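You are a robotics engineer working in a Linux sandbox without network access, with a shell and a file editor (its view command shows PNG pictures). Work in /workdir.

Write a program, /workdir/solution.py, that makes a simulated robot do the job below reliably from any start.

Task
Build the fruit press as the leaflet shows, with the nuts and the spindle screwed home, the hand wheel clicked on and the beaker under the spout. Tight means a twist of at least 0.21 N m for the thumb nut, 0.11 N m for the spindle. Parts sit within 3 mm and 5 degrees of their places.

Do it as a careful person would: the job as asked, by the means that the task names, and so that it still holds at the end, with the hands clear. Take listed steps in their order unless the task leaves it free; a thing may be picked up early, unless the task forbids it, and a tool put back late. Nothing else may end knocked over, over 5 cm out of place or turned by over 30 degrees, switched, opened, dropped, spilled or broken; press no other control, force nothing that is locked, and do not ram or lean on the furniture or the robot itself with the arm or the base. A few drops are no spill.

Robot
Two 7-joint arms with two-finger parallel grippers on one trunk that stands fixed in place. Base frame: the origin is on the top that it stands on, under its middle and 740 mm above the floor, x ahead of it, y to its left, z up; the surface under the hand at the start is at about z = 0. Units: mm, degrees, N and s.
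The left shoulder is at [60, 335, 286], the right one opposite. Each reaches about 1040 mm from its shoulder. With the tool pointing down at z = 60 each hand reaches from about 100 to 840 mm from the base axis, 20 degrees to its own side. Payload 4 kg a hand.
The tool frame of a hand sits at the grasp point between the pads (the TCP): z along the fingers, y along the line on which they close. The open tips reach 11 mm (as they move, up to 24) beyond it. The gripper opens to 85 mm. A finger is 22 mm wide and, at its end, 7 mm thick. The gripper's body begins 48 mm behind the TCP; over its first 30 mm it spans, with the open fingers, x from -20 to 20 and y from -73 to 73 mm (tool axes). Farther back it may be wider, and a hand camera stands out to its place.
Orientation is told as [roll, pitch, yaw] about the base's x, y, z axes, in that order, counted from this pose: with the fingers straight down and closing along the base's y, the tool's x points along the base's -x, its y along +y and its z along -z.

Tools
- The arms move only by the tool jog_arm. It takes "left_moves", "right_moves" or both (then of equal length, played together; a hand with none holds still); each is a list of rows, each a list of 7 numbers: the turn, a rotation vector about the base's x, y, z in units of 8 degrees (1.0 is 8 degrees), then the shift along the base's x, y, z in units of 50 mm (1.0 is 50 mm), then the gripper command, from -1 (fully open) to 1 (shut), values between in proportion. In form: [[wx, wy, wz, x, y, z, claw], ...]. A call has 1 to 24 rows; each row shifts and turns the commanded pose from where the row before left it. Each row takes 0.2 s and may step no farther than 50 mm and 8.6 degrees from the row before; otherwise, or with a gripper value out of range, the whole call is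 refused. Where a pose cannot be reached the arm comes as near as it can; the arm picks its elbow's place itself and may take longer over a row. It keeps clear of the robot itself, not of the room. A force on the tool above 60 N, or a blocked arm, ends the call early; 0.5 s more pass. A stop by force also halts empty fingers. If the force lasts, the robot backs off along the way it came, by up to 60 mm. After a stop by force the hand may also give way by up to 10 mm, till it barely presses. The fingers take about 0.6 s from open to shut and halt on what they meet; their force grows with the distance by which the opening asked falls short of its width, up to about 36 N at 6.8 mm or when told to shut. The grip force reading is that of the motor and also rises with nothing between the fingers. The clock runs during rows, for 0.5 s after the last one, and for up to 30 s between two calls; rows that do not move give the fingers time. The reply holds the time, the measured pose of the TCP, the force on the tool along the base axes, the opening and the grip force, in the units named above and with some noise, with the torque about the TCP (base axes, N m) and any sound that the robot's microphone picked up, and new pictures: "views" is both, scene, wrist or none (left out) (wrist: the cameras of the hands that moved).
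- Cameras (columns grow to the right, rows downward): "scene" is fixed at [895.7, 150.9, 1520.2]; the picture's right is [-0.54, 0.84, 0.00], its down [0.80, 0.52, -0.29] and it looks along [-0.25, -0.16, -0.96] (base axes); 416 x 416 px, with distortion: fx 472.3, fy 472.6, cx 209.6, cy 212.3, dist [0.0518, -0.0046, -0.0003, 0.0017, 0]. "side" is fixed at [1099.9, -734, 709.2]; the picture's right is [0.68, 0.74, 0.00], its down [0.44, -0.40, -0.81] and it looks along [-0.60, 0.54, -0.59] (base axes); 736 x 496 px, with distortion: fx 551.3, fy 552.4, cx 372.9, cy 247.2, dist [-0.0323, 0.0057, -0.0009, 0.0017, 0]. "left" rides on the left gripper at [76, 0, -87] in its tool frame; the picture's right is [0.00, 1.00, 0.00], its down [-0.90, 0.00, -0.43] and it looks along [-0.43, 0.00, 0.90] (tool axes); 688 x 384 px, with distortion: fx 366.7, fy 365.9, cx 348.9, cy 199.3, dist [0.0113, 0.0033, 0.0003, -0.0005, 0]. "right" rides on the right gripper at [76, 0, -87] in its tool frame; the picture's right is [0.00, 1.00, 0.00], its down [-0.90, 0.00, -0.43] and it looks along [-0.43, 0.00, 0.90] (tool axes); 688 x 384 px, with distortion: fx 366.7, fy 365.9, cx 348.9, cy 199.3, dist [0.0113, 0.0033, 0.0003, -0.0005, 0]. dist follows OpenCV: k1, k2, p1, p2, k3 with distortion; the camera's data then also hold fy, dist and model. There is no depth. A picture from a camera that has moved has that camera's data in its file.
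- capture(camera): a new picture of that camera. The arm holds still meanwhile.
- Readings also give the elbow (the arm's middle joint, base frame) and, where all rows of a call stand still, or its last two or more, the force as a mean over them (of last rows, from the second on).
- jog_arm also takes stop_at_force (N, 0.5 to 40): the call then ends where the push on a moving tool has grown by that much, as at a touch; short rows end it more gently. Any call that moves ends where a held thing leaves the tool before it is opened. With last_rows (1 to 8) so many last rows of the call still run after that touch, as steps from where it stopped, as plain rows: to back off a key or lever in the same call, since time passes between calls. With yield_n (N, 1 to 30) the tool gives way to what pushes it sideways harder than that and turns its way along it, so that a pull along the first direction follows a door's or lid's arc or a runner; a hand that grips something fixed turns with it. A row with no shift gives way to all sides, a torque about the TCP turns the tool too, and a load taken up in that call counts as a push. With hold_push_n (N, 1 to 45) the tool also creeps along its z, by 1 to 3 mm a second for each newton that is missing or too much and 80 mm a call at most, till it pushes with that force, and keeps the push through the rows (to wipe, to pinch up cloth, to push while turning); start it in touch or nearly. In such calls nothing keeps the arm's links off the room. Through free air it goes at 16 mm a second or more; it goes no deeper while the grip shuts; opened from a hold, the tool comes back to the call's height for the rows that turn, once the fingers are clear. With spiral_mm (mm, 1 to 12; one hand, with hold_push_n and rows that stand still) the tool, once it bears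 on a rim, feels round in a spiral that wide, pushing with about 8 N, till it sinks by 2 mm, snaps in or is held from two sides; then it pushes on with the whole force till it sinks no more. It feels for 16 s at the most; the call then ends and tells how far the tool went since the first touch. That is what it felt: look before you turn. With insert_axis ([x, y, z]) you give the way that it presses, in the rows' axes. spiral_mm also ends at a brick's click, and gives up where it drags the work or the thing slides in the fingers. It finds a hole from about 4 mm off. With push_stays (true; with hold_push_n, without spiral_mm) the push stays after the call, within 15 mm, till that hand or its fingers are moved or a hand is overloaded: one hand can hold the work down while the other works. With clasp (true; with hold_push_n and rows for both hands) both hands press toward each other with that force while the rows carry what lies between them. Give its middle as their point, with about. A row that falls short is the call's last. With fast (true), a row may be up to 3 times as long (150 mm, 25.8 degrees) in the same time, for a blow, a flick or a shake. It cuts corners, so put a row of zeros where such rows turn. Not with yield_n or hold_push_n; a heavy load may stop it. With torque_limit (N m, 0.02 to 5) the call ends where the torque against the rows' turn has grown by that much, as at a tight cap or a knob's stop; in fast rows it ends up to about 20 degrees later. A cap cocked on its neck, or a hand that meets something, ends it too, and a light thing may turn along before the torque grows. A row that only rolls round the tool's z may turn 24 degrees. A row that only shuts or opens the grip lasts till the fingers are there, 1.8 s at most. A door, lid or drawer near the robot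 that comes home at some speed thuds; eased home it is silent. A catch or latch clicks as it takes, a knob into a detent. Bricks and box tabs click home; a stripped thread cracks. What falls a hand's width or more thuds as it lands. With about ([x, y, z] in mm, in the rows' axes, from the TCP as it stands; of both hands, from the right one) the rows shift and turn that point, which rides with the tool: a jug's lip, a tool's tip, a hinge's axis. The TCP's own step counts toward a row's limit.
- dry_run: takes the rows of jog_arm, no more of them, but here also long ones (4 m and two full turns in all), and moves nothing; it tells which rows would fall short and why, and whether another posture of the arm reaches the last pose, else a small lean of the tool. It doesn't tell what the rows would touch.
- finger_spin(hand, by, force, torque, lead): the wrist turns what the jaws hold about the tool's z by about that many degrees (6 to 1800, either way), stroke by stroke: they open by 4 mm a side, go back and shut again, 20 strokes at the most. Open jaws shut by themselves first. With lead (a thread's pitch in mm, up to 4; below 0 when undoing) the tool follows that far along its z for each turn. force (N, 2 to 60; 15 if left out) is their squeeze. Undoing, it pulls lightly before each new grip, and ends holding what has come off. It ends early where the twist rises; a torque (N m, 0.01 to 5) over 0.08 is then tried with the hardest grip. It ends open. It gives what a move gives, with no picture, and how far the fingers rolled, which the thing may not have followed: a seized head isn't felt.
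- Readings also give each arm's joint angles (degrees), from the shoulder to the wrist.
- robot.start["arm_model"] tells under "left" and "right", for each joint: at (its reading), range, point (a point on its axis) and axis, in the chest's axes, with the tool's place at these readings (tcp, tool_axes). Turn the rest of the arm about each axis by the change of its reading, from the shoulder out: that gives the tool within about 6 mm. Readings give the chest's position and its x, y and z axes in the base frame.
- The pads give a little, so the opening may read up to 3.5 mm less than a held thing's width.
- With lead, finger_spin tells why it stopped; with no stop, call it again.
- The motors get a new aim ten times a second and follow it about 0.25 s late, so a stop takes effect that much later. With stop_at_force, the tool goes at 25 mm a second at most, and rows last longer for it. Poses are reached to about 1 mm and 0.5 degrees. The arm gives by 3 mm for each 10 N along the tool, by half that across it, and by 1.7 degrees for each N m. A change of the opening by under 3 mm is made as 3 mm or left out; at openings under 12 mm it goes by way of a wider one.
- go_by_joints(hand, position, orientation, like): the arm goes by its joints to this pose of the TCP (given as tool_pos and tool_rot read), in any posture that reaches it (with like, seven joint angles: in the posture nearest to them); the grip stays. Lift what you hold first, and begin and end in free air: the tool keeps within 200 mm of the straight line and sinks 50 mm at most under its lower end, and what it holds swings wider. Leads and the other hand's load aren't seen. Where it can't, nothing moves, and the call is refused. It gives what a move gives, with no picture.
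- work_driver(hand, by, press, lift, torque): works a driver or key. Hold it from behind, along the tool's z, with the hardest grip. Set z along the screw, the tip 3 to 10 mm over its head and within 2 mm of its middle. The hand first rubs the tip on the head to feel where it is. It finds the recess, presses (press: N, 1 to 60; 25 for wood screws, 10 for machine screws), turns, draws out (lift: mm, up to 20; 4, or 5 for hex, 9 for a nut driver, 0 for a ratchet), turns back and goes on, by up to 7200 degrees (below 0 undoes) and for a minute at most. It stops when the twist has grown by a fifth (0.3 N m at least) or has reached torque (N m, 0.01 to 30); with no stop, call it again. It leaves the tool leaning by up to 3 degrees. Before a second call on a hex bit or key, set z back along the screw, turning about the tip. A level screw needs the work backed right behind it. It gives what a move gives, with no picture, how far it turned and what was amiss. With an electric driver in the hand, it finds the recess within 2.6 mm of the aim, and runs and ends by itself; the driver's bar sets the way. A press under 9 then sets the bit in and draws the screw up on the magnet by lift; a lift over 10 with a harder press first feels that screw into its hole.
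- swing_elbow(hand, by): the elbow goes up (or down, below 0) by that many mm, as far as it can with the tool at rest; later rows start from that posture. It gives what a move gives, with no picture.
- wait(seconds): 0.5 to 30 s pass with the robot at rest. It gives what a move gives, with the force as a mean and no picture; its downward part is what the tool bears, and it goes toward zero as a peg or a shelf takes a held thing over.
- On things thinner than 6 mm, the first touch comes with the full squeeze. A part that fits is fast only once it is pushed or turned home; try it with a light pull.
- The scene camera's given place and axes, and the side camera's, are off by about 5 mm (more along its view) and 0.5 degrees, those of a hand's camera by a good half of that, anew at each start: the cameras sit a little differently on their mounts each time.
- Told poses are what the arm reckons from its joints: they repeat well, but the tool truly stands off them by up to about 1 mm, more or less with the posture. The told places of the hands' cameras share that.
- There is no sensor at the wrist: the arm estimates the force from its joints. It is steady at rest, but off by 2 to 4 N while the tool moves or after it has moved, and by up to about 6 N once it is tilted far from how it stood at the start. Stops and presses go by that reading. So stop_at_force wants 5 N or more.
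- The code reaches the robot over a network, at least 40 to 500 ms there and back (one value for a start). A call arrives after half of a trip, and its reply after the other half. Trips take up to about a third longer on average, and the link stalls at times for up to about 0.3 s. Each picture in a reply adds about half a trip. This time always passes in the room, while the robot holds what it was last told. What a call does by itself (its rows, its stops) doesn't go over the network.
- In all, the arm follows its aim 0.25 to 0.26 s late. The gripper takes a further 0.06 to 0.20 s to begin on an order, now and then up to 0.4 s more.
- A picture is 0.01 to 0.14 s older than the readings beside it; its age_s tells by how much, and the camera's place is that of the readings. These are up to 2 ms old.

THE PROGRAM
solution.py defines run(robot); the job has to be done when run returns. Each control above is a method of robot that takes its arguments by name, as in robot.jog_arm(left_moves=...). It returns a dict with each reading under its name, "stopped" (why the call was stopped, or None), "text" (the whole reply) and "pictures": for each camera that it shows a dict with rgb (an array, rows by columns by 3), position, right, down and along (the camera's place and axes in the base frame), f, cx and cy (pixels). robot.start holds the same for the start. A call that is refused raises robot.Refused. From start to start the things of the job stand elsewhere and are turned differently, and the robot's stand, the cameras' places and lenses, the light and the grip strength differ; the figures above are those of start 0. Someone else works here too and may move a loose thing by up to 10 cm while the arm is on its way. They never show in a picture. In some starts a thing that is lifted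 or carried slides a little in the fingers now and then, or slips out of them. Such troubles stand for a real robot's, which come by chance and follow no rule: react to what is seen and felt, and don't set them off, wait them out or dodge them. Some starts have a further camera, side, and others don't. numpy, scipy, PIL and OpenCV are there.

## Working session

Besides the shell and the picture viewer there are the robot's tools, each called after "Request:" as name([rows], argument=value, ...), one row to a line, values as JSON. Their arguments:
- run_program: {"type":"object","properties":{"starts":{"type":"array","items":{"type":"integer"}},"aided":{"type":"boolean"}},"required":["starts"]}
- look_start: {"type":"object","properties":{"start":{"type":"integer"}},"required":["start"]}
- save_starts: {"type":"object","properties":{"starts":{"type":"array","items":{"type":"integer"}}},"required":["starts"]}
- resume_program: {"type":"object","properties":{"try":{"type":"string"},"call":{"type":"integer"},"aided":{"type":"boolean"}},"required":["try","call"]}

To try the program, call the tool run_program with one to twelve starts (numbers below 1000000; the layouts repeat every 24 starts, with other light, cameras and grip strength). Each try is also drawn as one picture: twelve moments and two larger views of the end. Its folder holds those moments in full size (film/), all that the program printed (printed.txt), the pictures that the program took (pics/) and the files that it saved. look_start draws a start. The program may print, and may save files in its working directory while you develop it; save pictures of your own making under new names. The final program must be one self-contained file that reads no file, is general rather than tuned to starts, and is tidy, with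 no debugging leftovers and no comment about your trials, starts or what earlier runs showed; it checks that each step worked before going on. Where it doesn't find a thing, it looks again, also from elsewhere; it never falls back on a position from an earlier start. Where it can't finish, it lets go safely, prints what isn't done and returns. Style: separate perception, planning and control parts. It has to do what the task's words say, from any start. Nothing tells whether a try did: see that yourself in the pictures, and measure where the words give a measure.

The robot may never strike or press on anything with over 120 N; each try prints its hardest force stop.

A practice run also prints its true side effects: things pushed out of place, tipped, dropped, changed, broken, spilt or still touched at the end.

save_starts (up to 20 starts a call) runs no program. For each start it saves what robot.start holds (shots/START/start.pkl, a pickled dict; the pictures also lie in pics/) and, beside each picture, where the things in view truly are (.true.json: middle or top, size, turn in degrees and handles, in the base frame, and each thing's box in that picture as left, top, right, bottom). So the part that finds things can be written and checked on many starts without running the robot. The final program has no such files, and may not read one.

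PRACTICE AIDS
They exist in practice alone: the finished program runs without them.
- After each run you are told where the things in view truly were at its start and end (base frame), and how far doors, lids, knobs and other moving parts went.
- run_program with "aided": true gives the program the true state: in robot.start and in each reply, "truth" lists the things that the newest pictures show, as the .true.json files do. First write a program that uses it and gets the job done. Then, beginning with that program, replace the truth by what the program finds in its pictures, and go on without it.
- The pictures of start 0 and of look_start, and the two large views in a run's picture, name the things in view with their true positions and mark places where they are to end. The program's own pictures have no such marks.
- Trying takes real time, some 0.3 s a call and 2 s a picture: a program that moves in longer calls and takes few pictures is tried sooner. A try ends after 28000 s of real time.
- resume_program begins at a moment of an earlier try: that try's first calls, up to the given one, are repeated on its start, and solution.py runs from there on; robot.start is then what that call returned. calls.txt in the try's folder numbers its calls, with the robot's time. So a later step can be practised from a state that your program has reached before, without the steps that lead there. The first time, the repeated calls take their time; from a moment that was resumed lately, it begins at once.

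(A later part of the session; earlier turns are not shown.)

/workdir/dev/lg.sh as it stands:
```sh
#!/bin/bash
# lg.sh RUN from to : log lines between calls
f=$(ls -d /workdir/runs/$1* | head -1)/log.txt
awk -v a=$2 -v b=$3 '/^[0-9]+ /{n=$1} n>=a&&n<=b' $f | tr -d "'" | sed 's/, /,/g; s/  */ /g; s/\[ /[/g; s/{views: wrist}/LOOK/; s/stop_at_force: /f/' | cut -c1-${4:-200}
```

```bash
cd /workdir/dev; ./lg.sh 015_start49 60 110 230 | grep -av "fit#"
```

```text
60 t218 l jog1 LOOK p[684.0,-97.8,176.7] r[-1.4,17.4,99.0] F[0.2,1.1,0.9] w39.6 J 26 64 -18 27 4 77 49
61 t221 l jog4 p[682.9,-98.2,146.1] r[-1.4,17.4,99.1] F[1.9,-0.1,1.4] w19.6 J 25 65 -18 32 4 72 49
62 t222 l jog1 LOOK p[682.7,-98.6,146.5] r[-1.4,17.4,99.0] F[1.8,-0.1,1.6] w19.6 J 25 65 -18 32 4 72 49
63 t225 l jog7 {f9} p[681.7,-98.9,111.5] r[-0.1,16.0,99.0] F[-0.5,0.8,0.6] w19.6 J 26 68 -17 30 4 72 49
64 t226 l jog1 p[682.2,-98.4,112.2] r[-0.2,16.0,99.1] F[-1.9,-0.6,-0.4] w9.9 J 26 68 -17 30 4 72 49
## grip stave 9.9
65 t229 l jog7 {f20} p[682.6,-98.3,144.5] r[-0.2,16.0,99.0] F[0.3,-0.3,0.6] w9.9 J 26 67 -17 26 4 77 49
66 t231 l jog2 p[681.9,-98.7,166.8] r[-0.2,16.0,99.0] F[-0.2,-0.5,-0.5] w9.9 J 27 67 -17 22 4 81 49
67 t233 l jog9 p[681.3,-97.3,226.5] r[-0.4,16.2,99.0] F[-0.7,0.4,0.3] w9.9 left hand out of reach,approached as far as the arm can: row 4 (row 4: joint 4 at its end (1 is at the shoulder); short by 8.0 mm and 0.0 degrees) J 29 71 
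68 t234 l jog1 p[681.3,-97.2,226.5] r[-0.4,16.2,99.0] F[-0.7,0.5,0.3] w9.9 J 29 71 -16 1 4 97 49
DROP stave [685.7 -101.4 120.3]
## Trying again,as the left arm was stopped: a drop was injected.
==== step 2 stave EMPTY at call 68 cpu 92
69 t235 l jog3 p[681.3,-97.2,226.5] r[-0.4,16.2,99.0] F[-0.8,0.4,0.4] w9.9 J 29 71 -16 1 4 97 49
70 t239 l jog13 p[681.7,-98.7,144.4] r[-0.3,16.2,99.2] F[-1.1,0.8,1.7] w9.9 J 26 66 -16 27 3 76 49
71 t240 l jog1 LOOK p[681.6,-98.7,144.0] r[-0.3,16.1,99.2] F[-1.0,0.7,1.8] w9.9 J 26 66 -16 27 3 76 49
 TRUE stave [686.0,-102.0,89.0] yaw -81.0 tilt 0
72 t242 l jog3 p[682.9,-99.9,132.2] r[-0.2,15.4,99.3] F[-0.3,-0.2,0.2] w9.9 J 27 68 -16 26 3 77 49
73 t246 l jog11 {f7} p[682.9,-100.3,112.4] r[-0.1,15.5,99.3] F[0.6,1.7,1.4] w9.9 J 26 68 -16 28 3 74 49
## touched False -2.5
74 t247 l jog1 p[682.7,-100.0,111.1] r[-0.1,15.5,99.3] F[0.2,0.5,2.3] w20.0 J 26 69 -16 28 3 73 49
75 t249 l jog5 p[682.8,-100.1,147.0] r[-1.2,16.8,99.0] F[0.7,0.1,0.7] w20.0 J 26 66 -16 29 3 74 49
76 t250 l jog4 p[682.7,-99.0,176.2] r[-1.2,17.3,99.5] F[0.8,1.2,-0.8] w20.0 J 26 64 -16 27 2 77 48
77 t252 l jog1 LOOK p[682.7,-98.9,176.1] r[-1.2,17.3,99.5] F[1.0,1.2,-0.7] w20.0 J 26 64 -16 27 2 77 48
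## seated stave True [0.1 -0.8 -0.5] [0. -0. -0.4]
==== step 2 stave TRANSFER at call 77 cpu 92
## PLAN stave left 2.92 10 1.07 base
78 t254 l jog1 p[683.1,-98.6,176.3] r[-1.8,17.6,99.3] F[0.7,1.9,0.6] w40.0 J 26 63 -16 29 2 76 48
79 t255 l jog1 LOOK p[683.1,-98.6,176.4] r[-1.8,17.6,99.3] F[0.7,1.8,0.6] w40.0 J 26 63 -16 29 2 76 48
80 t257 l jog4 p[683.2,-100.0,145.9] r[-1.2,17.7,99.0] F[0.2,0.3,-0.6] w20.0 J 25 65 -16 31 2 72 50
81 t258 l jog1 LOOK p[683.0,-100.0,146.6] r[-1.3,17.7,98.9] F[0.3,0.3,-0.5] w20.0 J 25 65 -16 31 2 72 49
82 t261 l jog7 {f9} p[683.1,-99.3,111.6] r[-0.2,15.8,98.7] F[0.6,0.2,0.8] w20.0 J 26 68 -16 29 3 73 50
83 t263 l jog1 p[683.1,-99.1,111.8] r[-0.2,15.8,98.7] F[0.6,0.2,0.9] w9.9 J 26 68 -16 29 3 73 50
## grip stave 9.9
84 t265 l jog7 {f20} p[682.9,-98.7,144.7] r[-0.2,15.8,98.7] F[1.2,0.6,1.0] w9.9 J 27 67 -16 25 3 78 50
85 t269 l jog24 p[680.8,-97.9,225.7] r[-0.6,16.1,98.6] F[1.1,-0.6,1.5] w9.9 left hand out of reach,approached as far as the arm can: row 6 (row 6: joint 4 at its end (1 is at the shoulder); short by 9.0 mm and 0.0 degrees) J 29 71
86 t270 l jog10 p[679.1,-96.4,239.2] r[-0.8,16.6,98.6] F[0.7,1.6,-0.1] w9.9 left hand out of reach,approached as far as the arm can: row 2 (row 2: joint 4 at its end (1 is at the shoulder); short by 22.0 mm and 0.0 degrees) J 29 6
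## Trying again,as the left arm does not get to where it is sent.
==== step 2 stave EMPTY at call 86 cpu 95
87 t272 l jog3 p[679.1,-96.4,239.1] r[-0.8,16.6,98.6] F[0.8,1.6,0.1] w9.9 J 29 70 -15 2 2 97 49
88 t275 l jog13 p[681.8,-98.7,142.8] r[-0.4,15.7,99.6] F[-0.2,-0.3,0.6] w9.9 J 27 67 -14 27 1 76 49
89 t277 l jog1 LOOK p[681.9,-98.9,143.3] r[-0.4,15.7,99.6] F[-0.2,-0.7,0.2] w9.9 J 27 67 -14 27 1 76 49
90 t278 l jog1 p[683.6,-100.1,133.2] r[0.0,15.9,99.2] F[0.8,0.1,-0.5] w9.9 J 27 68 -14 26 1 77 50
91 t279 l jog1 p[682.0,-100.7,131.0] r[0.2,15.3,99.2] F[0.2,1.2,-0.1] w9.9 J 27 68 -14 25 1 77 50
92 t280 l jog1 p[683.1,-98.9,132.8] r[0.2,15.3,99.2] F[2.0,0.5,1.3] w9.9 J 27 68 -14 25 1 78 50
93 t284 l jog11 {f7} p[683.2,-99.7,111.8] r[0.0,15.8,99.2] F[1.8,-0.1,1.2] w9.9 J 26 68 -14 29 1 73 50
## touched False -2.3
94 t285 l jog1 p[683.2,-99.7,111.7] r[0.0,15.8,99.2] F[1.6,0.1,0.8] w20.0 J 26 68 -14 29 1 73 50
95 t287 l jog5 p[682.7,-99.6,146.5] r[-1.7,17.1,99.1] F[1.4,1.2,1.6] w20.0 J 26 64 -14 32 1 72 50
96 t289 l jog4 p[682.6,-99.0,176.8] r[-1.7,17.1,99.1] F[0.0,0.2,0.5] w20.0 J 27 64 -14 28 1 77 49
97 t290 l jog1 LOOK p[682.7,-98.7,176.8] r[-1.7,17.1,99.1] F[0.0,0.3,0.6] w20.0 J 27 64 -14 27 1 77 49
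## seated stave True [0.8 -0.8 -0.7] [-0. 0. -0.5]
==== step 2 stave TRANSFER at call 97 cpu 95
## PLAN stave left 3.08 32 2.33 base
98 t295 l jog17 p[677.7,-103.1,175.1] r[0.1,20.2,-170.4] F[2.9,1.5,-0.8] w58.7 J 44 61 13 33 4 73 -50
99 t296 l jog1 LOOK p[677.9,-103.0,175.3] r[0.1,20.1,-170.4] F[2.9,1.5,-0.8] w58.7 J 44 61 13 33 4 73 -50
100 t298 l jog4 p[679.1,-105.0,141.2] r[0.0,20.1,-170.9] F[1.8,2.8,1.9] w38.7 J 45 63 13 36 4 68 -50
101 t300 l jog1 LOOK p[679.0,-105.0,141.7] r[0.1,20.1,-170.9] F[1.8,2.9,2.0] w38.7 J 45 62 13 36 4 68 -50
102 t302 l jog7 {f9} p[678.5,-104.3,109.9] r[0.0,20.1,-170.9] F[2.3,2.1,1.8] w38.7 J 45 64 13 40 4 64 -51
103 t304 l jog1 p[678.5,-104.3,110.1] r[0.1,20.1,-170.9] F[2.2,2.2,2.3] w31.7 J 45 64 13 40 4 64 -51
## grip stave 31.7
104 t306 l jog7 {f20} p[678.8,-104.8,143.2] r[0.1,20.1,-170.9] F[2.7,0.9,0.8] w31.7 J 45 62 13 37 4 68 -50
105 t312 l jog24 p[582.3,190.8,238.6] r[0.5,20.7,-174.9] F[2.3,1.4,0.3] w31.7 J 27 22 10 96 5 43 -26
106 t315 l jog10 p[565.1,243.0,293.9] r[0.1,20.0,-175.7] F[0.3,0.4,-0.1] w31.7 J 21 16 10 94 3 51 -18
107 t316 l jog1 LOOK p[565.2,243.1,293.5] r[0.1,19.9,-175.7] F[0.5,0.4,0.0] w31.7 J 21 16 10 94 3 51 -18
 TRUE stave [573.0,244.0,240.0] yaw -86.0 tilt 0
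108 t319 l jog8 p[565.1,243.6,197.9] r[0.1,20.0,-176.2] F[1.5,1.4,0.9] w31.7 J 20 22 10 105 3 34 -18
109 t323 l jog11 {f7} p[565.0,243.5,180.5] r[0.1,20.0,-176.2] F[1.0,2.6,3.0] w31.7 STOP11: force J 20 24 10 106 3 31 -18
## touched True 1.1
110 t324 l jog1 p[565.0,243.4,180.4] r[0.1,20.0,-175.7] F[0.6,1.7,3.3] w39.6 J 20 24 10 106 3 31 -18
```

```bash
cd /workdir/dev; ./lg.sh 015_start55 55 112 230 | grep -av "fit#"
```

```text
55 t176 l jog4 p[482.2,297.7,245.0] r[0.3,20.0,-97.3] F[1.2,-3.6,-0.8] w39.4 J 40 22 30 97 10 65 -98
56 t177 l jog1 LOOK p[482.3,297.5,244.9] r[0.3,20.0,-97.3] F[1.2,-3.6,-1.0] w39.4 J 40 22 30 97 10 65 -99
 TRUE stave [484.0,306.0,127.0] yaw -7.0 tilt 0
## seated stave True [0.3 -0.3 -0.2] [0.3 0. 0.1]
==== step 2 stave TRANSFER at call 56 cpu 83
## PLAN stave left 2.9 10 1.07 base
57 t183 l jog24 p[662.1,-33.8,184.2] r[2.5,12.8,113.9] F[2.1,-0.5,0.1] w39.4 J 21 56 -17 42 5 74 36
58 t184 l jog4 p[684.9,-77.3,176.5] r[-1.7,17.3,94.2] F[-1.3,-0.4,0.9] w39.4 J 23 64 -21 29 6 77 54
59 t185 l jog1 LOOK p[684.9,-76.9,177.0] r[-1.7,17.4,94.3] F[-1.7,-1.8,-0.3] w39.4 J 23 63 -21 30 6 77 54
60 t187 l jog4 p[684.9,-76.3,146.6] r[-0.3,16.1,94.2] F[0.5,-3.3,2.1] w20.4 J 23 66 -21 28 6 78 55
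61 t188 l jog1 LOOK p[685.1,-76.5,147.4] r[-0.3,16.2,94.2] F[0.6,-3.4,2.1] w20.4 J 23 66 -21 28 6 78 55
62 t190 l jog7 {f9} p[685.5,-76.4,112.2] r[0.1,15.8,94.3] F[-0.1,-2.5,1.9] w20.4 J 23 68 -21 30 6 74 55
63 t191 l jog1 p[685.4,-76.4,112.4] r[0.1,15.8,94.3] F[-0.1,-2.6,1.8] w9.9 J 23 68 -21 30 6 74 55
## grip stave 9.9
64 t193 l jog7 {f20} p[684.6,-76.4,144.6] r[0.1,15.8,94.3] F[0.2,0.3,1.0] w9.9 J 23 67 -21 27 6 79 55
65 t196 l jog24 p[683.5,-75.9,226.0] r[0.0,15.9,94.3] F[1.4,-1.9,-0.2] w9.9 left hand out of reach,approached as far as the arm can: row 6 (row 6: joint 4 at its end (1 is at the shoulder); short by 8.0 mm and 0.0 degrees) J 27 71
66 t197 l jog10 p[682.5,-74.8,240.6] r[-0.5,16.4,94.3] F[1.5,-2.4,2.1] w9.9 left hand out of reach,approached as far as the arm can: row 2 (row 2: joint 4 at its end (1 is at the shoulder); short by 22.0 mm and 0.0 degrees) J 27 7
## Trying again,as the left arm does not get to where it is sent.
==== step 2 stave EMPTY at call 66 cpu 85
67 t198 l jog3 p[682.1,-74.8,239.4] r[-0.3,16.4,94.3] F[2.1,-2.1,0.7] w9.9 J 27 70 -16 2 1 99 55
68 t202 l jog13 p[684.1,-76.7,142.5] r[0.2,15.7,94.6] F[0.3,-1.6,1.3] w9.9 J 24 67 -16 27 2 78 56
69 t202 l jog1 LOOK p[684.0,-76.4,143.0] r[0.2,15.7,94.6] F[0.6,-0.7,0.3] w9.9 J 24 67 -16 27 2 78 56
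 TRUE stave [688.0,-80.0,88.0] yaw -85.0 tilt 0
70 t204 l jog1 p[685.1,-76.9,132.3] r[0.1,15.7,94.6] F[1.8,-2.3,-0.3] w9.9 J 24 67 -16 28 2 77 56
71 t206 l jog11 {f7} p[685.5,-77.1,112.2] r[0.2,15.4,94.3] F[0.7,-1.7,2.1] w9.9 J 24 68 -16 29 2 75 56
## touched False -1.6
72 t208 l jog1 p[685.5,-77.1,111.2] r[0.2,15.4,94.3] F[0.3,-1.8,0.6] w19.7 J 24 68 -16 29 2 75 56
73 t209 l jog5 p[685.8,-77.4,146.5] r[-1.4,16.4,93.9] F[0.4,-1.5,0.1] w19.7 J 24 65 -16 31 2 75 56
74 t210 l jog4 p[685.4,-75.2,176.3] r[-1.6,17.2,94.3] F[1.9,-2.2,-0.1] w19.7 J 24 63 -16 29 1 77 56
75 t211 l jog1 LOOK p[685.4,-75.0,175.8] r[-1.5,17.2,94.4] F[1.9,-2.2,-0.1] w19.7 J 24 63 -16 29 1 77 56
## seated stave True [0. -0.6 -0.8] [0. 0.1 -0.3]
==== step 2 stave TRANSFER at call 75 cpu 86
## PLAN stave left 3.84 32 2.33 base
76 t216 l jog17 p[680.5,-80.0,175.0] r[-0.3,20.0,-175.7] F[1.8,-2.6,0.2] w58.8 J 43 57 13 42 3 67 -43
77 t217 l jog1 LOOK p[680.5,-79.8,174.8] r[-0.3,20.0,-175.7] F[1.9,-2.6,0.2] w58.8 J 43 57 13 42 3 67 -43
78 t219 l jog4 p[679.7,-80.9,140.9] r[-0.3,19.9,-175.7] F[2.6,-2.3,0.7] w38.8 J 43 59 13 45 3 62 -44
79 t220 l jog1 LOOK p[680.0,-81.4,141.5] r[-0.3,20.0,-175.7] F[2.2,-2.3,0.9] w38.8 J 43 58 13 45 3 62 -44
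80 t223 l jog7 {f9} p[680.3,-81.2,109.9] r[0.2,20.3,-175.2] F[-0.5,-1.5,1.7] w38.8 J 44 60 13 49 3 57 -45
81 t224 l jog1 p[680.2,-81.2,109.9] r[0.2,20.3,-175.2] F[-0.6,-1.4,2.1] w31.6 J 44 60 13 49 3 57 -45
## grip stave 31.6
82 t226 l jog7 {f20} p[679.6,-81.1,142.1] r[0.2,20.3,-175.2] F[1.0,-1.3,-1.8] w31.6 J 44 58 13 46 3 61 -44
83 t232 l jog24 p[543.0,200.4,239.2] r[0.5,20.7,174.9] F[1.8,-3.0,-1.0] w31.6 J 23 17 7 104 2 39 -13
84 t235 l jog10 p[519.0,249.6,294.9] r[0.3,20.1,172.9] F[0.9,-3.5,0.9] w31.6 J 17 9 7 102 -1 48 -2
85 t235 l jog1 LOOK p[519.1,249.2,294.7] r[0.2,20.0,172.8] F[0.9,-3.5,0.9] w31.6 J 17 9 7 102 -1 48 -2
 TRUE stave [527.0,248.0,241.0] yaw -98.0 tilt 1
86 t238 l jog8 p[518.7,249.1,197.5] r[0.6,20.6,173.0] F[2.2,-2.1,1.7] w31.6 J 15 16 6 114 -3 29 0
87 t239 l jog1 p[519.9,249.3,197.7] r[0.6,20.6,173.0] F[1.9,-1.8,0.8] w31.6 J 15 16 6 114 -3 29 0
88 t242 l jog11 {f7} p[519.7,249.3,180.3] r[0.1,20.4,173.2] F[1.5,-2.8,2.9] w31.6 STOP11: force J 16 18 7 116 -3 26 -1
## touched True 1.4
89 t243 l jog1 p[519.6,249.3,180.2] r[0.1,20.4,173.2] F[1.6,-2.7,2.1] w39.4 J 16 18 7 116 -3 26 -1
90 t245 l jog5 p[518.7,249.3,215.5] r[0.1,20.5,173.2] F[1.0,-2.1,-0.4] w39.4 J 16 14 7 112 -2 33 -2
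91 t246 l jog4 p[519.2,249.8,244.6] r[0.3,20.1,172.7] F[-0.5,-2.0,-1.7] w39.4 J 16 12 7 109 -2 39 -1
92 t247 l jog1 LOOK p[519.2,249.8,244.6] r[0.3,20.0,172.7] F[-0.5,-2.0,-1.6] w39.4 J 16 12 7 109 -2 39 -1
 TRUE stave [528.0,249.0,127.0] yaw -97.0 tilt 0
## seated stave True [0.3 0.3 -0. ] [0.1 -0.1 0.1]
==== step 3 stave TRANSFER at call 92 cpu 91
## PLAN stave left 3.23 10 1.07 base
93 t251 l jog15 p[732.3,31.9,177.3] r[-1.6,16.6,94.3] F[0.7,-2.2,0.9] w39.4 J 14 64 -16 27 0 81 65
94 t252 l jog1 LOOK p[732.5,32.4,177.2] r[-1.7,16.7,94.4] F[-0.7,-1.3,1.4] w39.4 J 14 64 -16 27 0 81 65
95 t254 l jog4 p[733.4,32.3,145.9] r[-1.6,17.1,94.4] F[1.5,-0.7,3.0] w20.4 J 14 65 -16 32 0 76 66
96 t255 l jog1 LOOK p[733.4,32.1,146.7] r[-1.6,17.1,94.4] F[1.7,-0.3,2.4] w20.4 J 14 65 -16 32 0 76 66
97 t258 l jog7 {f9} p[732.8,31.6,111.9] r[0.1,16.3,94.3] F[1.4,-1.2,3.5] w20.4 J 14 68 -16 30 0 76 66
98 t259 l jog1 p[732.6,31.9,112.3] r[0.1,16.3,94.3] F[-0.3,-1.4,2.6] w9.9 J 14 68 -16 30 0 76 66
## grip stave 9.9
99 t261 l jog7 {f20} p[732.6,31.8,144.7] r[0.0,16.3,94.3] F[1.7,-2.5,-0.1] w9.9 J 14 67 -16 26 0 81 66
100 t264 l jog24 p[731.1,32.9,227.3] r[-0.5,16.0,94.3] F[0.9,-0.4,0.5] w9.9 left hand out of reach,approached as far as the arm can: row 6 (row 6: joint 4 at its end (1 is at the shoulder); short by 9.0 mm and 0.0 degrees) J 18 70
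101 t266 l jog24 p[729.2,32.9,239.9] r[-0.7,16.5,94.8] F[-1.0,-2.5,1.4] w9.9 left hand out of reach,approached as far as the arm can: row 2 (row 2: joint 4 at its end (1 is at the shoulder); short by 8.0 mm and 0.0 degrees) J 17 6
102 t266 l jog2 p[728.6,33.6,229.5] r[-0.7,16.6,94.8] F[2.2,-3.5,-0.2] w9.9 J 16 66 -12 13 -3 94 64
## Trying again,as the left arm does not get to where it is sent.
==== step 3 stave EMPTY at call 102 cpu 94
103 t268 l jog3 p[728.6,33.4,229.4] r[-0.7,16.6,94.8] F[2.1,-3.5,-0.1] w9.9 J 16 66 -12 13 -3 94 64
104 t273 l jog20 p[684.9,-76.4,144.4] r[-0.2,16.1,94.0] F[0.5,-1.2,0.8] w9.9 J 25 66 -12 28 -2 78 57
105 t273 l jog1 LOOK p[684.9,-76.1,144.8] r[-0.2,16.1,94.0] F[1.7,-3.5,0.3] w9.9 J 25 66 -12 28 -2 78 57
106 t275 l jog3 p[685.8,-75.8,132.5] r[0.4,15.7,94.2] F[0.6,-3.2,3.1] w9.9 J 25 67 -12 27 -2 78 57
107 t276 l jog1 p[685.6,-77.4,133.1] r[0.3,15.7,94.2] F[1.3,-2.9,2.0] w9.9 J 25 68 -12 26 -2 78 57
108 t278 l jog11 {f7} p[685.1,-77.5,112.4] r[0.0,16.0,94.1] F[2.2,-1.4,1.5] w9.9 J 25 67 -12 31 -2 74 58
## touched False -2.1
109 t279 l jog1 p[685.1,-77.5,112.4] r[0.0,16.0,94.1] F[2.1,-1.4,1.4] w19.7 J 25 67 -12 31 -2 74 58
110 t281 l jog5 p[685.8,-77.3,148.1] r[-1.6,17.2,93.6] F[0.4,-0.8,-0.3] w19.7 J 24 64 -12 32 -2 74 58
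111 t282 l jog4 p[684.8,-76.4,177.0] r[-1.7,17.2,94.6] F[1.6,1.0,-0.3] w19.7 J 25 62 -12 30 -2 77 56
112 t283 l jog1 LOOK p[684.9,-76.5,176.2] r[-1.7,17.2,94.6] F[0.0,0.5,-0.3] w19.7 J 24 63 -12 30 -2 77 56
## seated stave True [-0. -1. -1.1] [-0. 0. -0.4]
==== step 3 stave TRANSFER at call 112 cpu 95
## PLAN stave left 3.39 32 2.33 base
```

```bash
cd /workdir/dev; ./lg.sh 015_start49 478 512 250 | grep -av "fit#"; echo; ./lg.sh 015_start66 385 405 250 | grep -av "fit#"
```

```text
478 t1669 l jog1 LOOK p[482.3,471.9,304.8] r[-0.3,0.2,-30.0] F[1.5,0.7,1.4] w85.1 J 7 22 38 84 -13 79 -119
 hunt#9
## hunt nut 63 [566. 424. 11.] 2
==== step 13 nut TRANSFER at call 478 cpu 470
## PLAN nut left 0.0 29.5 0.0 base
479 t1693 l jog24 p[566.9,424.7,263.7] r[-0.2,0.1,-176.6] F[0.3,0.2,1.6] w61.2 J -8 30 4 74 -2 76 9
480 t1695 l jog5 p[566.0,424.3,98.7] r[-0.3,0.1,-176.6] F[1.5,-1.5,1.6] w61.2 J -8 40 4 89 -3 50 9
481 t1696 l jog1 LOOK p[565.9,424.3,98.6] r[-0.3,0.2,-176.6] F[1.5,-1.5,1.5] w61.2 J -8 40 4 89 -3 50 9
482 t1698 l jog4 p[566.9,424.7,58.2] r[0.2,-0.3,-176.9] F[1.4,0.6,1.6] w41.1 J -9 44 3 90 -3 46 10
483 t1699 l jog1 LOOK p[566.8,424.7,58.1] r[0.2,-0.3,-177.0] F[1.3,0.7,1.8] w41.1 J -9 44 3 90 -3 46 10
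484 t1701 l jog6 {f9} p[566.4,424.5,28.4] r[0.1,0.1,-177.0] F[1.6,0.5,0.7] w41.1 J -9 47 3 92 -3 41 10
485 t1703 l jog1 p[566.5,424.6,28.6] r[0.1,0.1,-177.0] F[1.7,0.8,0.6] w29.7 J -9 47 3 92 -3 41 10
## grip nut 29.7
486 t1705 l jog6 {f20} p[566.4,424.7,59.0] r[0.1,0.1,-177.0] F[1.0,-0.1,1.5] w29.7 J -9 44 3 91 -3 45 10
487 t1710 l jog19 p[516.0,342.0,308.4] r[0.1,0.1,-176.5] F[0.6,0.0,0.5] w29.7 J 0 20 2 81 -1 78 -1
488 t1711 l jog1 LOOK p[516.3,342.3,308.2] r[0.1,0.1,-176.5] F[0.5,0.2,0.3] w29.7 J 0 20 2 81 -1 78 -1
 TRUE thumb nut [516.0,343.0,292.0] yaw 76.0 tilt 0
489 t1715 l jog6 p[516.4,341.6,279.5] r[-0.1,0.4,-176.5] F[2.7,-0.5,-0.9] w29.7 J 0 21 2 85 -1 73 -1
490 t1717 l jog6 {f7} p[515.9,342.3,271.2] r[-0.1,0.4,-176.5] F[0.3,-0.6,2.5] w29.7 STOP6: force J 0 22 2 86 -1 72 -1
## touched True 0.2
491 t1753 l fin0 {by: 480,lead: np.float64(1.25),torque: 0.3} p[515.0,342.0,270.6] r[-0.5,-0.1,63.0] F[1.9,0.9,1.6] w44.4 fingers rolled: 480.0 | strokes: 4 J -28 26 -40 86 17 74 103
492 t1754 l jog1 p[516.5,341.2,269.1] r[0.2,0.0,63.0] F[1.3,0.5,1.9] w44.4 J -27 27 -39 85 18 74 103
493 t1816 l fin0 {by: 1800,lead: np.float64(1.25),torque: 0.3} p[515.5,342.0,266.7] r[-0.4,0.0,-26.5] F[1.0,0.6,0.1] w44.4 fingers rolled: 810.0 | strokes: 6 J -41 40 -72 85 37 82 175
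494 t1876 l fin0 {by: 1800,lead: np.float64(1.25),torque: 0.3} p[515.2,342.0,265.5] r[0.2,0.2,-26.8] F[0.8,-0.5,1.2] w44.4 fingers rolled: 720.0 | strokes: 5 J -41 39 -71 85 38 82 175
495 t1902 l fin0 {by: 1800,lead: np.float64(1.25),torque: 0.3} p[515.2,342.2,265.4] r[0.0,0.0,37.3] F[0.8,0.0,0.9] w44.4 the twist at the wrist rose to the torque asked for fingers rolled: 144.0 | strokes: 3 J -33 30 -50 86 24 75 123
496 t1909 l fin0 {by: 40,lead: np.float64(1.25),torque: 0.7} p[515.6,342.2,265.3] r[-0.1,-0.1,-2.6] F[1.7,0.4,0.7] w44.4 fingers rolled: 40.0 | strokes: 1 J -36 33 -57 85 28 77 160
497 t1911 l jog1 p[515.6,342.2,265.3] r[-0.1,0.0,-2.6] F[1.5,0.4,0.6] w41.1 J -36 33 -57 85 28 77 160
498 t1913 l jog5 p[514.8,342.5,301.0] r[-0.1,-0.1,-2.6] F[0.8,-1.3,1.6] w41.1 J -36 31 -58 81 26 82 161
499 t1915 l jog24 p[515.0,341.7,308.5] r[0.2,-0.1,-50.0] F[1.6,0.2,1.8] w41.1 left hand out of reach,approached as far as the arm can: row 8 (row 8: joint 6,7 at its end (1 is at the shoulder); short by 3.0 mm and 8.0 degrees) J -37 65 -116 80 67 117
## Trying again,as the left arm does not get to where it is sent.
==== step 13 nut TRANSFER at call 499 cpu 473
## PLAN nut left 0.01 29.5 0.0 base
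500 t1917 l jog5 p[512.5,340.0,318.5] r[0.6,-0.5,-49.7] F[0.2,-0.4,0.8] w61.2 left hand out of reach,approached as far as the arm can: row 2 (row 2: joint 6,7 at its end (1 is at the shoulder); short by 21.0 mm and 0.0 degrees) J -37 64 -116 79 67 11
501 t1925 l go_0 {position: [390.0,584.9,380.0],orientation: [0.0,0.0,180.0],like: [0,15,0,90,0,75,0]} p[389.7,585.2,380.2] r[0.1,-0.1,-180.0] F[0.2,0.3,2.3] w61.2 J -39 14 -1 76 0 90 38
502 t1928 l jog9 p[516.7,341.2,333.5] r[-0.2,0.1,168.6] F[0.4,0.0,1.8] w61.2 J -9 21 -12 76 4 83 9
503 t1929 l jog1 LOOK p[516.6,341.5,333.6] r[-0.1,0.1,168.6] F[1.4,-0.6,2.0] w61.2 J -10 21 -12 77 4 83 9
 TRUE thumb nut [515.0,342.0,247.0] yaw 51.0 tilt 0
504 t1933 l jog4 p[515.5,341.4,293.0] r[-0.1,0.1,168.7] F[0.6,0.6,1.4] w41.1 J -10 22 -12 83 5 76 9
505 t1934 l jog1 LOOK p[515.5,341.4,293.1] r[-0.2,0.1,168.6] F[0.5,0.6,1.2] w41.1 J -10 22 -12 83 4 76 9
506 t1938 l jog6 {f9} p[515.6,341.1,264.3] r[-0.1,0.1,168.7] F[0.9,-0.7,3.1] w41.1 J -9 23 -12 87 5 71 8
507 t2013 l fin0 {by: -1800,lead: np.float64(-1.25),torque: 1.0499999999999998} p[515.5,342.0,268.3] r[0.5,-0.1,-12.0] F[0.4,-0.9,1.6] w44.4 fingers rolled: -900.0 | strokes: 6 J 21 23 33 87 -13 73 -154
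508 t2084 l fin0 {by: -1800,lead: np.float64(-1.25),torque: 1.0499999999999998} p[515.2,342.1,271.5] r[0.3,-0.2,28.2] F[-0.3,-0.3,1.7] w44.4 fingers rolled: -760.0 | strokes: 5 J 41 34 72 88 -33 82 -176
509 t2136 l fin0 {by: -1800,lead: np.float64(-1.25),torque: 1.0499999999999998} p[514.8,342.0,278.3] r[0.1,0.1,28.1] F[1.3,-0.7,-0.1] w29.3 it has come off its thread and is still held fingers rolled: -540.0 | strokes: 4 J 42 37 78 87 -36 86 -172
510 t2137 l jog1 p[514.8,342.0,278.3] r[0.0,0.1,28.1] F[1.1,-0.6,0.0] w29.3 J 42 37 78 87 -36 85 -172
## grip nut 29.3
511 t2139 l jog9 {f20} p[514.2,342.2,324.0] r[0.0,0.1,28.1] F[1.4,-1.9,-0.3] w29.3 J 43 37 83 80 -37 94 -172
512 t2146 l jog24 p[515.1,342.2,323.9] r[0.1,-0.2,-151.8] F[1.2,-1.1,0.4] w29.3 J 22 22 36 80 -13 83 -15

385 t1087 l jog1 LOOK p[677.6,409.6,57.9] r[0.2,-0.1,-180.0] F[2.0,-0.7,0.1] w41.4 J 12 62 45 64 -42 70 32
386 t1089 l jog6 {f9} p[678.0,409.3,29.2] r[-0.1,0.2,-180.0] F[2.3,-1.9,0.0] w41.4 J 12 64 44 66 -43 66 32
387 t1090 l jog1 p[678.2,409.1,29.3] r[0.0,0.1,-180.0] F[3.0,-1.7,-0.4] w29.6 J 12 64 44 66 -43 66 32
## grip nut 29.6
388 t1092 l jog6 {f20} p[678.3,409.9,59.2] r[-0.1,0.1,-180.0] F[0.3,-1.5,-3.5] w29.6 J 12 61 45 64 -41 69 31
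389 t1098 l jog24 p[631.5,348.3,309.3] r[0.0,0.0,172.9] F[2.5,0.3,-1.8] w29.6 J 18 42 49 54 -31 95 27
390 t1101 l jog12 p[493.1,161.9,309.1] r[-0.1,0.2,151.3] F[2.3,-1.5,-4.5] w29.6 J 52 26 49 80 -19 82 25
391 t1102 l jog1 LOOK p[493.3,162.0,309.0] r[-0.1,0.2,151.3] F[2.1,-1.3,-4.6] w29.6 J 52 26 49 80 -19 82 25
 TRUE thumb nut [493.0,162.0,292.0] yaw 53.0 tilt 0
392 t1106 l jog6 p[492.4,161.7,279.8] r[-0.1,0.2,151.3] F[2.9,-1.1,-2.1] w29.6 J 53 27 49 85 -21 78 27
393 t1106 l jog1 p[493.4,161.7,279.9] r[-0.1,0.2,150.8] F[3.0,-0.6,0.1] w29.6 J 52 27 49 84 -21 78 27
394 t1109 l jog6 {f7} p[493.4,161.8,271.7] r[0.0,0.2,150.8] F[5.5,-2.3,1.6] w29.6 STOP6: force J 52 28 49 86 -21 76 28
## touched True 0.2
395 t1143 l fin0 {by: 480,lead: np.float64(1.25),torque: 0.3} p[493.5,161.7,270.5] r[0.3,0.0,30.6] F[3.1,-1.5,-1.8] w44.5 fingers rolled: 480.0 | strokes: 4 J 11 24 -16 84 7 73 122
396 t1144 l jog1 p[492.3,161.9,269.4] r[-0.1,0.3,30.6] F[3.6,-3.0,-2.3] w44.5 J 10 24 -16 84 6 73 122
397 t1205 l fin0 {by: 1800,lead: np.float64(1.25),torque: 0.3} p[493.9,161.1,267.1] r[0.5,-0.1,-49.4] F[2.9,0.7,-1.6] w44.1 fingers rolled: 800.0 | strokes: 5 J -17 40 -71 83 38 83 175
398 t1294 l fin0 {by: 1800,lead: np.float64(1.25),torque: 0.3} p[493.0,161.9,264.4] r[-0.5,-0.1,-5.2] F[1.1,1.1,-1.4] w44.1 the twist at the wrist rose to the torque asked for fingers rolled: 876.0 | strokes: 8 J -13 34 -58 84 29 78 139
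399 t1301 l fin0 {by: 40,lead: np.float64(1.25),torque: 0.7} p[493.4,161.8,264.4] r[-0.3,-0.3,-45.6] F[2.0,-0.8,-2.5] w44.5 fingers rolled: 40.0 | strokes: 1 J -16 38 -66 84 34 80 175
400 t1302 l jog1 p[493.4,161.8,264.4] r[-0.3,-0.3,-45.6] F[2.0,-0.9,-2.3] w41.0 J -16 38 -66 84 34 80 175
401 t1304 l jog5 p[493.3,162.3,299.5] r[-0.4,-0.3,-45.5] F[2.6,-1.0,0.7] w41.0 J -18 41 -77 79 40 89 171
402 t1305 l jog23 p[492.6,162.2,304.2] r[-0.3,-0.4,-71.5] F[1.9,-0.5,-0.4] w41.0 left hand out of reach,approached as far as the arm can: row 5 (row 5: joint 6,7 at its end (1 is at the shoulder); short by 2.0 mm and 5.0 degrees) J -13 66 -116 78 69 
## Trying again,as the left arm does not get to where it is sent.
==== step 12 nut TRANSFER at call 402 cpu 324
## PLAN nut left 0.01 29.5 0.0 base
403 t1306 l jog5 p[490.1,161.4,313.9] r[0.2,-0.5,-71.0] F[3.0,-1.0,-1.4] w61.2 left hand out of reach,approached as far as the arm can: row 2 (row 2: joint 6,7 at its end (1 is at the shoulder); short by 22.0 mm and 0.0 degrees) J -13 65 -116 78 68 1
404 t1314 l go_0 {position: [390.0,584.9,380.0],orientation: [0.0,0.0,180.0],like: [0,15,0,90,0,75,0]} p[389.9,585.1,379.9] r[0.0,-0.1,180.0] F[2.2,-1.2,-1.2] w61.2 J -38 14 -1 77 0 89 38
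405 t1318 l jog12 p[493.0,162.6,334.0] r[-0.1,-0.2,166.0] F[2.7,-1.1,-0.2] w61.2 J 9 23 -19 74 7 84 -13
```

```bash
cd /workdir/dev; ./lg.sh 015_start54 125 150 250 | grep -av "fit#"
```

```text
125 t403 l jog1 LOOK p[713.7,51.0,177.1] r[-2.0,12.6,84.4] F[-1.9,0.9,-1.4] w39.3 J 18 61 1 31 -13 84 79
126 t405 l jog4 p[714.3,51.3,145.1] r[-0.1,12.2,84.3] F[-2.2,0.6,-0.9] w20.4 J 18 65 1 29 -13 84 79
127 t406 l jog1 LOOK p[714.3,51.2,145.4] r[-0.2,12.2,84.3] F[-2.3,0.6,-0.8] w20.4 J 18 64 1 29 -13 84 79
128 t409 l jog7 {f9} p[714.3,50.0,111.7] r[0.1,11.7,84.8] F[-1.0,1.7,0.1] w20.4 J 18 66 1 32 -12 80 79
129 t410 l jog1 p[714.3,49.9,111.9] r[0.1,11.7,84.8] F[-1.0,1.6,0.3] w9.9 J 18 66 1 32 -12 80 79
## grip stave 9.9
130 t412 l jog7 {f20} p[714.7,50.3,144.4] r[0.5,11.9,84.9] F[-1.9,1.3,-2.4] w9.9 J 18 66 1 26 -12 86 78
131 t416 l jog24 p[712.8,51.1,226.8] r[0.1,11.9,84.9] F[-2.2,1.3,-1.5] w9.9 left hand out of reach,approached as far as the arm can: row 6 (row 6: joint 4 at its end (1 is at the shoulder); short by 8.0 mm and 0.0 degrees) J 18 70 1 1 -13 106 74
132 t418 l jog24 p[712.0,51.1,234.7] r[-0.3,11.9,84.9] F[-1.8,1.0,-1.6] w9.9 left hand out of reach,approached as far as the arm can: row 3 (row 3: joint 4 at its end (1 is at the shoulder); short by 15.0 mm and 0.0 degrees) J 18 69 2 2 -14 106 74
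133 t420 l jog8 p[708.8,53.2,154.8] r[-0.6,11.7,86.7] F[-1.1,1.3,-2.1] w9.9 J 18 62 1 33 -12 82 77
## Trying again,as the left arm does not get to where it is sent.
==== step 3 stave EMPTY at call 133 cpu 198
134 t421 l jog3 p[708.9,53.3,154.9] r[-0.6,11.7,86.7] F[-1.3,1.1,-2.3] w9.9 J 18 62 1 33 -12 82 77
135 t428 l jog24 p[686.8,1.4,234.9] r[-8.6,-11.7,-37.8] F[-2.3,1.2,-0.7] w9.9 J 9 68 -82 33 64 92 175
136 t430 l jog24 p[686.3,-0.1,235.1] r[-8.2,-12.0,-39.8] F[-2.2,1.8,-1.3] w9.9 left hand out of reach,approached as far as the arm can: row 1 (row 1: joint 7 at its end (1 is at the shoulder); short by 3.0 mm and 6.0 degrees) J 9 71 -96 33 78 96 175
137 t431 l jog14 p[686.4,-0.1,234.8] r[-8.0,-12.2,-41.0] F[-1.7,2.0,-0.9] w9.9 left hand out of reach,approached as far as the arm can: row 1 (row 1: joint 7 at its end (1 is at the shoulder); short by 3.0 mm and 7.0 degrees) J 10 74 -108 33 89 100 1
## Trying again,as the left arm does not get to where it is sent.
==== step 3 stave EMPTY at call 137 cpu 199
138 t432 l jog3 p[686.4,0.1,235.2] r[-8.0,-12.2,-41.0] F[-1.6,2.0,-0.9] w9.9 J 10 74 -108 33 89 100 176
139 t434 l jog24 p[685.5,0.5,242.3] r[-8.0,-12.2,-41.0] F[-2.5,0.9,-0.6] w9.9 left hand out of reach,approached as far as the arm can: row 2 (row 2: joint 7 at its end (1 is at the shoulder); short by 3.0 mm and 0.0 degrees) J 11 75 -113 32 94 102 17
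140 t438 l jog18 p[648.5,22.3,128.0] r[-16.7,-9.2,27.3] F[-1.7,0.5,-0.9] w9.9 J -3 85 -106 75 101 91 83
## Trying again,as the left arm does not get to where it is sent.
==== step 3 stave EMPTY at call 140 cpu 199
141 t439 l jog3 p[648.5,22.3,127.9] r[-16.7,-9.2,27.3] F[-1.6,0.6,-1.3] w9.9 J -3 85 -106 75 101 91 83
142 t445 l jog24 p[581.0,62.7,240.6] r[-1.6,12.0,137.0] F[-1.9,0.6,-0.6] w9.9 J -6 69 -104 75 80 98 -29
143 t448 l jog9 p[576.9,66.2,140.8] r[-0.1,11.7,144.8] F[-1.9,-0.3,-1.0] w9.9 J -9 77 -98 85 86 91 -42
144 t448 l jog1 LOOK p[577.0,65.8,140.8] r[-0.1,11.7,144.8] F[-1.9,-0.4,-1.0] w9.9 J -9 77 -98 84 86 91 -42
 TRUE stave [581.0,67.0,86.0] yaw -35.0 tilt 0
145 t450 l jog6 p[575.7,66.4,115.6] r[-0.2,12.8,144.4] F[-1.9,1.3,-1.5] w9.9 J -10 79 -96 88 88 88 -43
146 t452 l jog13 {f7} p[575.6,66.2,106.4] r[-0.2,12.7,144.4] F[-1.8,0.7,-0.1] w9.9 STOP7: force J -10 80 -96 88 89 87 -44
147 t454 l jog1 p[575.6,66.2,106.2] r[-0.2,12.7,144.4] F[-1.2,0.6,-1.0] w19.5 J -10 80 -96 88 89 87 -44
148 t455 l jog5 p[575.8,66.7,142.0] r[-0.2,12.8,144.4] F[-1.5,-1.0,-2.4] w19.5 J -10 77 -98 86 86 90 -42
149 t457 l jog4 p[575.6,66.5,170.3] r[-0.1,12.1,144.5] F[-1.9,0.3,-1.2] w19.5 J -9 74 -99 83 83 91 -41
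150 t457 l jog1 LOOK p[575.7,66.6,170.3] r[-0.1,12.1,144.5] F[-1.8,0.3,-1.3] w19.5 J -9 74 -99 83 83 91 -41
 TRUE stave [581.0,67.0,51.0] yaw -35.0 tilt 0
## seated stave True [0.4 -0.9 0.7] [0.2 0.6 -0.2]
==== step 3 stave TRANSFER at call 150 cpu 200
## PLAN stave left 2.14 10 0.4 base
```

```bash
cd /workdir/dev; short() { ./lg.sh $1 $2 $3 ${4:-150} | grep -a "^##\|^====\|TRUE\|LOSE\|DROP\|STOP\|held thing\|reach" | grep -av "touched\|## find"; }; short 015_start48 100 345
```

```text
## grip stave 10.0
 TRUE stave [344.0,-137.0,239.0] yaw 133.0 tilt 0
109 t362 r jog11 {f7} p[346.4,-135.3,185.2] r[0.3,0.9,-46.9] F[0.4,-0.4,1.7] w10.0 STOP11: force J -13 27 -63 114 28 56 70
 TRUE stave [344.0,-135.0,127.0] yaw 133.0 tilt 0
## seated stave True [0.5 -0.1 -0.2] [-0.4 -0. 0.2]
==== step 4 stave TRANSFER at call 113 cpu 120
## PLAN stave right 0.18 10 0.0 base
## grip stave 10.0
 TRUE stave [381.0,-49.0,241.0] yaw -1.0 tilt 0
 TRUE stave [383.0,-49.0,127.0] yaw -2.0 tilt 0
## seated stave True [0.2 0. 0.1] [-0.1 -0. -0.3]
==== step 5 stave TRANSFER at call 130 cpu 124
## PLAN stave right 0.81 10 0.0 base
## grip stave 10.0
 TRUE stave [432.0,-101.0,241.0] yaw -92.0 tilt 0
142 t448 r jog11 {f7} p[428.8,-105.9,182.5] r[0.1,1.3,-91.2] F[0.4,-2.3,1.2] w10.0 STOP11: force J -3 33 -50 100 28 60 32
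143 t450 r jog5 {f13} p[428.7,-105.3,182.4] r[0.1,1.4,-91.2] F[-0.2,-1.2,0.3] w10.0 STOP4: force J -3 33 -50 100 28 60 32
## pushed 2.5
 TRUE stave [432.0,-102.0,127.0] yaw -91.0 tilt 0
## seated stave True [-0.2 -0.4 -0.1] [-0. -0.1 0.2]
==== step 6 stave TRANSFER at call 147 cpu 128
## PLAN stave right 1.24 10 0.4 base
## grip stave 10.0
 TRUE stave [329.0,-100.0,241.0] yaw 88.0 tilt 0
160 t494 r jog11 {f7} p[332.6,-98.9,182.4] r[0.0,-4.9,-91.7] F[0.1,-0.5,2.3] w10.0 STOP11: force J 9 25 -46 109 24 59 22
 TRUE stave [330.0,-99.0,127.0] yaw 88.0 tilt 0
## seated stave True [-0. 0.8 0.8] [-0.9 0.1 -0.1]
==== step 7 stave TRANSFER at call 164 cpu 132
## PLAN stave right 1.19 10 0.4 base
## grip stave 10.0
DROP stave [384.1 -152.2 270.2]
## Trying again,as the right arm was stopped: a drop was injected.
==== step 7 stave EMPTY at call 175 cpu 136
 LOSE stave [383.9 -152.3 321.1]
==== step 7 stave SEARCH stave False at call 178 cpu 136
 TRUE stave [398.0,-305.0,16.0] yaw 171.0 tilt 90
## hunt stave 118 [398. -307. 16.] 90
 LOSE stave [397.7 -306.7 15.6]
## hunt stave 105 [397. -307. 15.] 90
==== step 7 stave TRANSFER at call 195 cpu 181
## PLAN brass hoop right 2.51 12 2.45 None
## grip brass hoop 12.0
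 TRUE brass hoop [531.0,-269.0,43.0] yaw 105.0 tilt 0
208 t660 r jog12 {f7} p[604.8,-249.9,28.5] r[0.1,-3.5,-165.3] F[0.3,-1.6,1.6] w12.0 STOP7: force J 5 52 -6 79 6 53 2
 TRUE brass hoop [532.0,-268.0,8.0] yaw 104.0 tilt 0
## seated brass hoop True [-0.1 -0.2 -0.4] [-0.4 0.6 -0.2]
==== step 7 stave TRANSFER at call 212 cpu 198
## PLAN brass hoop right 2.45 12 2.45 None
## grip brass hoop 12.0
223 t705 r jog12 {f7} p[604.9,-249.9,28.8] r[-0.2,-3.4,-165.0] F[-1.3,-1.1,1.5] w12.0 STOP7: force J 5 52 -6 79 6 52 2
## seated brass hoop True [-0. -0.5 -0.6] [-0.3 0.7 0.3]
==== step 7 stave TRANSFER at call 227 cpu 218
## PLAN brass hoop right 2.45 12 2.45 None
## grip brass hoop 12.0
 TRUE brass hoop [533.0,-269.0,43.0] yaw 105.0 tilt 0
238 t747 r jog12 {f7} p[602.9,-249.2,27.7] r[0.1,0.5,-164.9] F[-0.6,-0.2,1.8] w12.0 STOP7: force J 5 50 -5 84 6 45 2
## seated brass hoop True [0.1 -0.1 -0.5] [-0.3 0.6 0.4]
==== step 7 stave TRANSFER at call 242 cpu 236
## PLAN brass hoop right 2.45 12 2.45 None
## grip brass hoop 12.0
253 t787 r jog12 {f7} p[603.1,-249.7,28.4] r[0.0,0.8,-164.9] F[-0.3,-0.3,1.5] w12.0 STOP7: force J 5 50 -5 85 5 45 3
## seated brass hoop True [0.1 -0.9 -0.6] [-0.4 0.6 0.6]
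==== step 7 stave TRANSFER at call 257 cpu 251
## PLAN brass hoop right 2.45 12 2.45 None
## grip brass hoop 12.0
264 t830 r jog7 {f20} p[602.5,-249.7,55.7] r[0.0,0.0,-164.7] F[0.5,-0.6,-1.8] w0.0 STOP6: the held thing left the tool J 5 48 -5 83 5 49 3
## Trying again,as the right arm was stopped: stopped in row 6 (right hand): the held thing left the tool; the commanded pose is now the measured one.
==== step 7 stave EMPTY at call 264 cpu 276
 LOSE brass hoop [531.2 -269.2 35.4]
==== step 7 stave SEARCH brass hoop False at call 267 cpu 276
## hunt brass hoop 288 [532. -270. 7.] 180
==== step 7 stave TRANSFER at call 276 cpu 307
## PLAN brass hoop right 2.45 12 2.45 None
## grip brass hoop 12.0
287 t914 r jog12 {f7} p[603.1,-249.3,27.0] r[0.0,0.9,-165.1] F[0.4,-1.2,0.1] w12.0 STOP8: force J 7 50 -2 85 2 44 5
## seated brass hoop True [0.5 0.4 -0.5] [-0.3 0.6 0.1]
==== step 7 stave TRANSFER at call 291 cpu 327
## PLAN brass hoop right 2.45 12 2.45 None
## grip brass hoop 12.0
302 t955 r jog12 {f7} p[603.7,-249.9,28.2] r[-0.2,1.3,-164.6] F[0.4,-0.5,0.4] w12.0 STOP8: force J 7 50 -3 85 2 44 5
## seated brass hoop True [1. -0.1 -0.3] [-0.2 0.7 0.4]
==== step 7 stave TRANSFER at call 306 cpu 344
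## PLAN brass hoop right 2.45 12 2.45 None
## grip brass hoop 12.0
317 t996 r jog12 {f7} p[604.6,-249.4,28.9] r[0.1,-3.9,-164.7] F[1.0,0.0,0.5] w12.0 STOP7: force J 7 52 -2 78 3 53 5
## seated brass hoop True [0.4 -0.3 -0.3] [-0.2 0.6 0.3]
==== step 7 stave TRANSFER at call 321 cpu 361
## PLAN brass hoop right 2.45 12 2.45 None
## grip brass hoop 12.0
332 t1036 r jog12 {f7} p[603.5,-249.1,28.0] r[0.2,1.2,-165.1] F[-0.3,-0.3,1.1] w12.0 STOP8: force J 7 50 -2 85 2 44 5
## seated brass hoop True [0.6 0.6 -0.2] [-0.2 0.6 0.6]
## Giving up on a step: the stave could not be put in its place
==== step 8 black hoop TRANSFER at call 337 cpu 376
```

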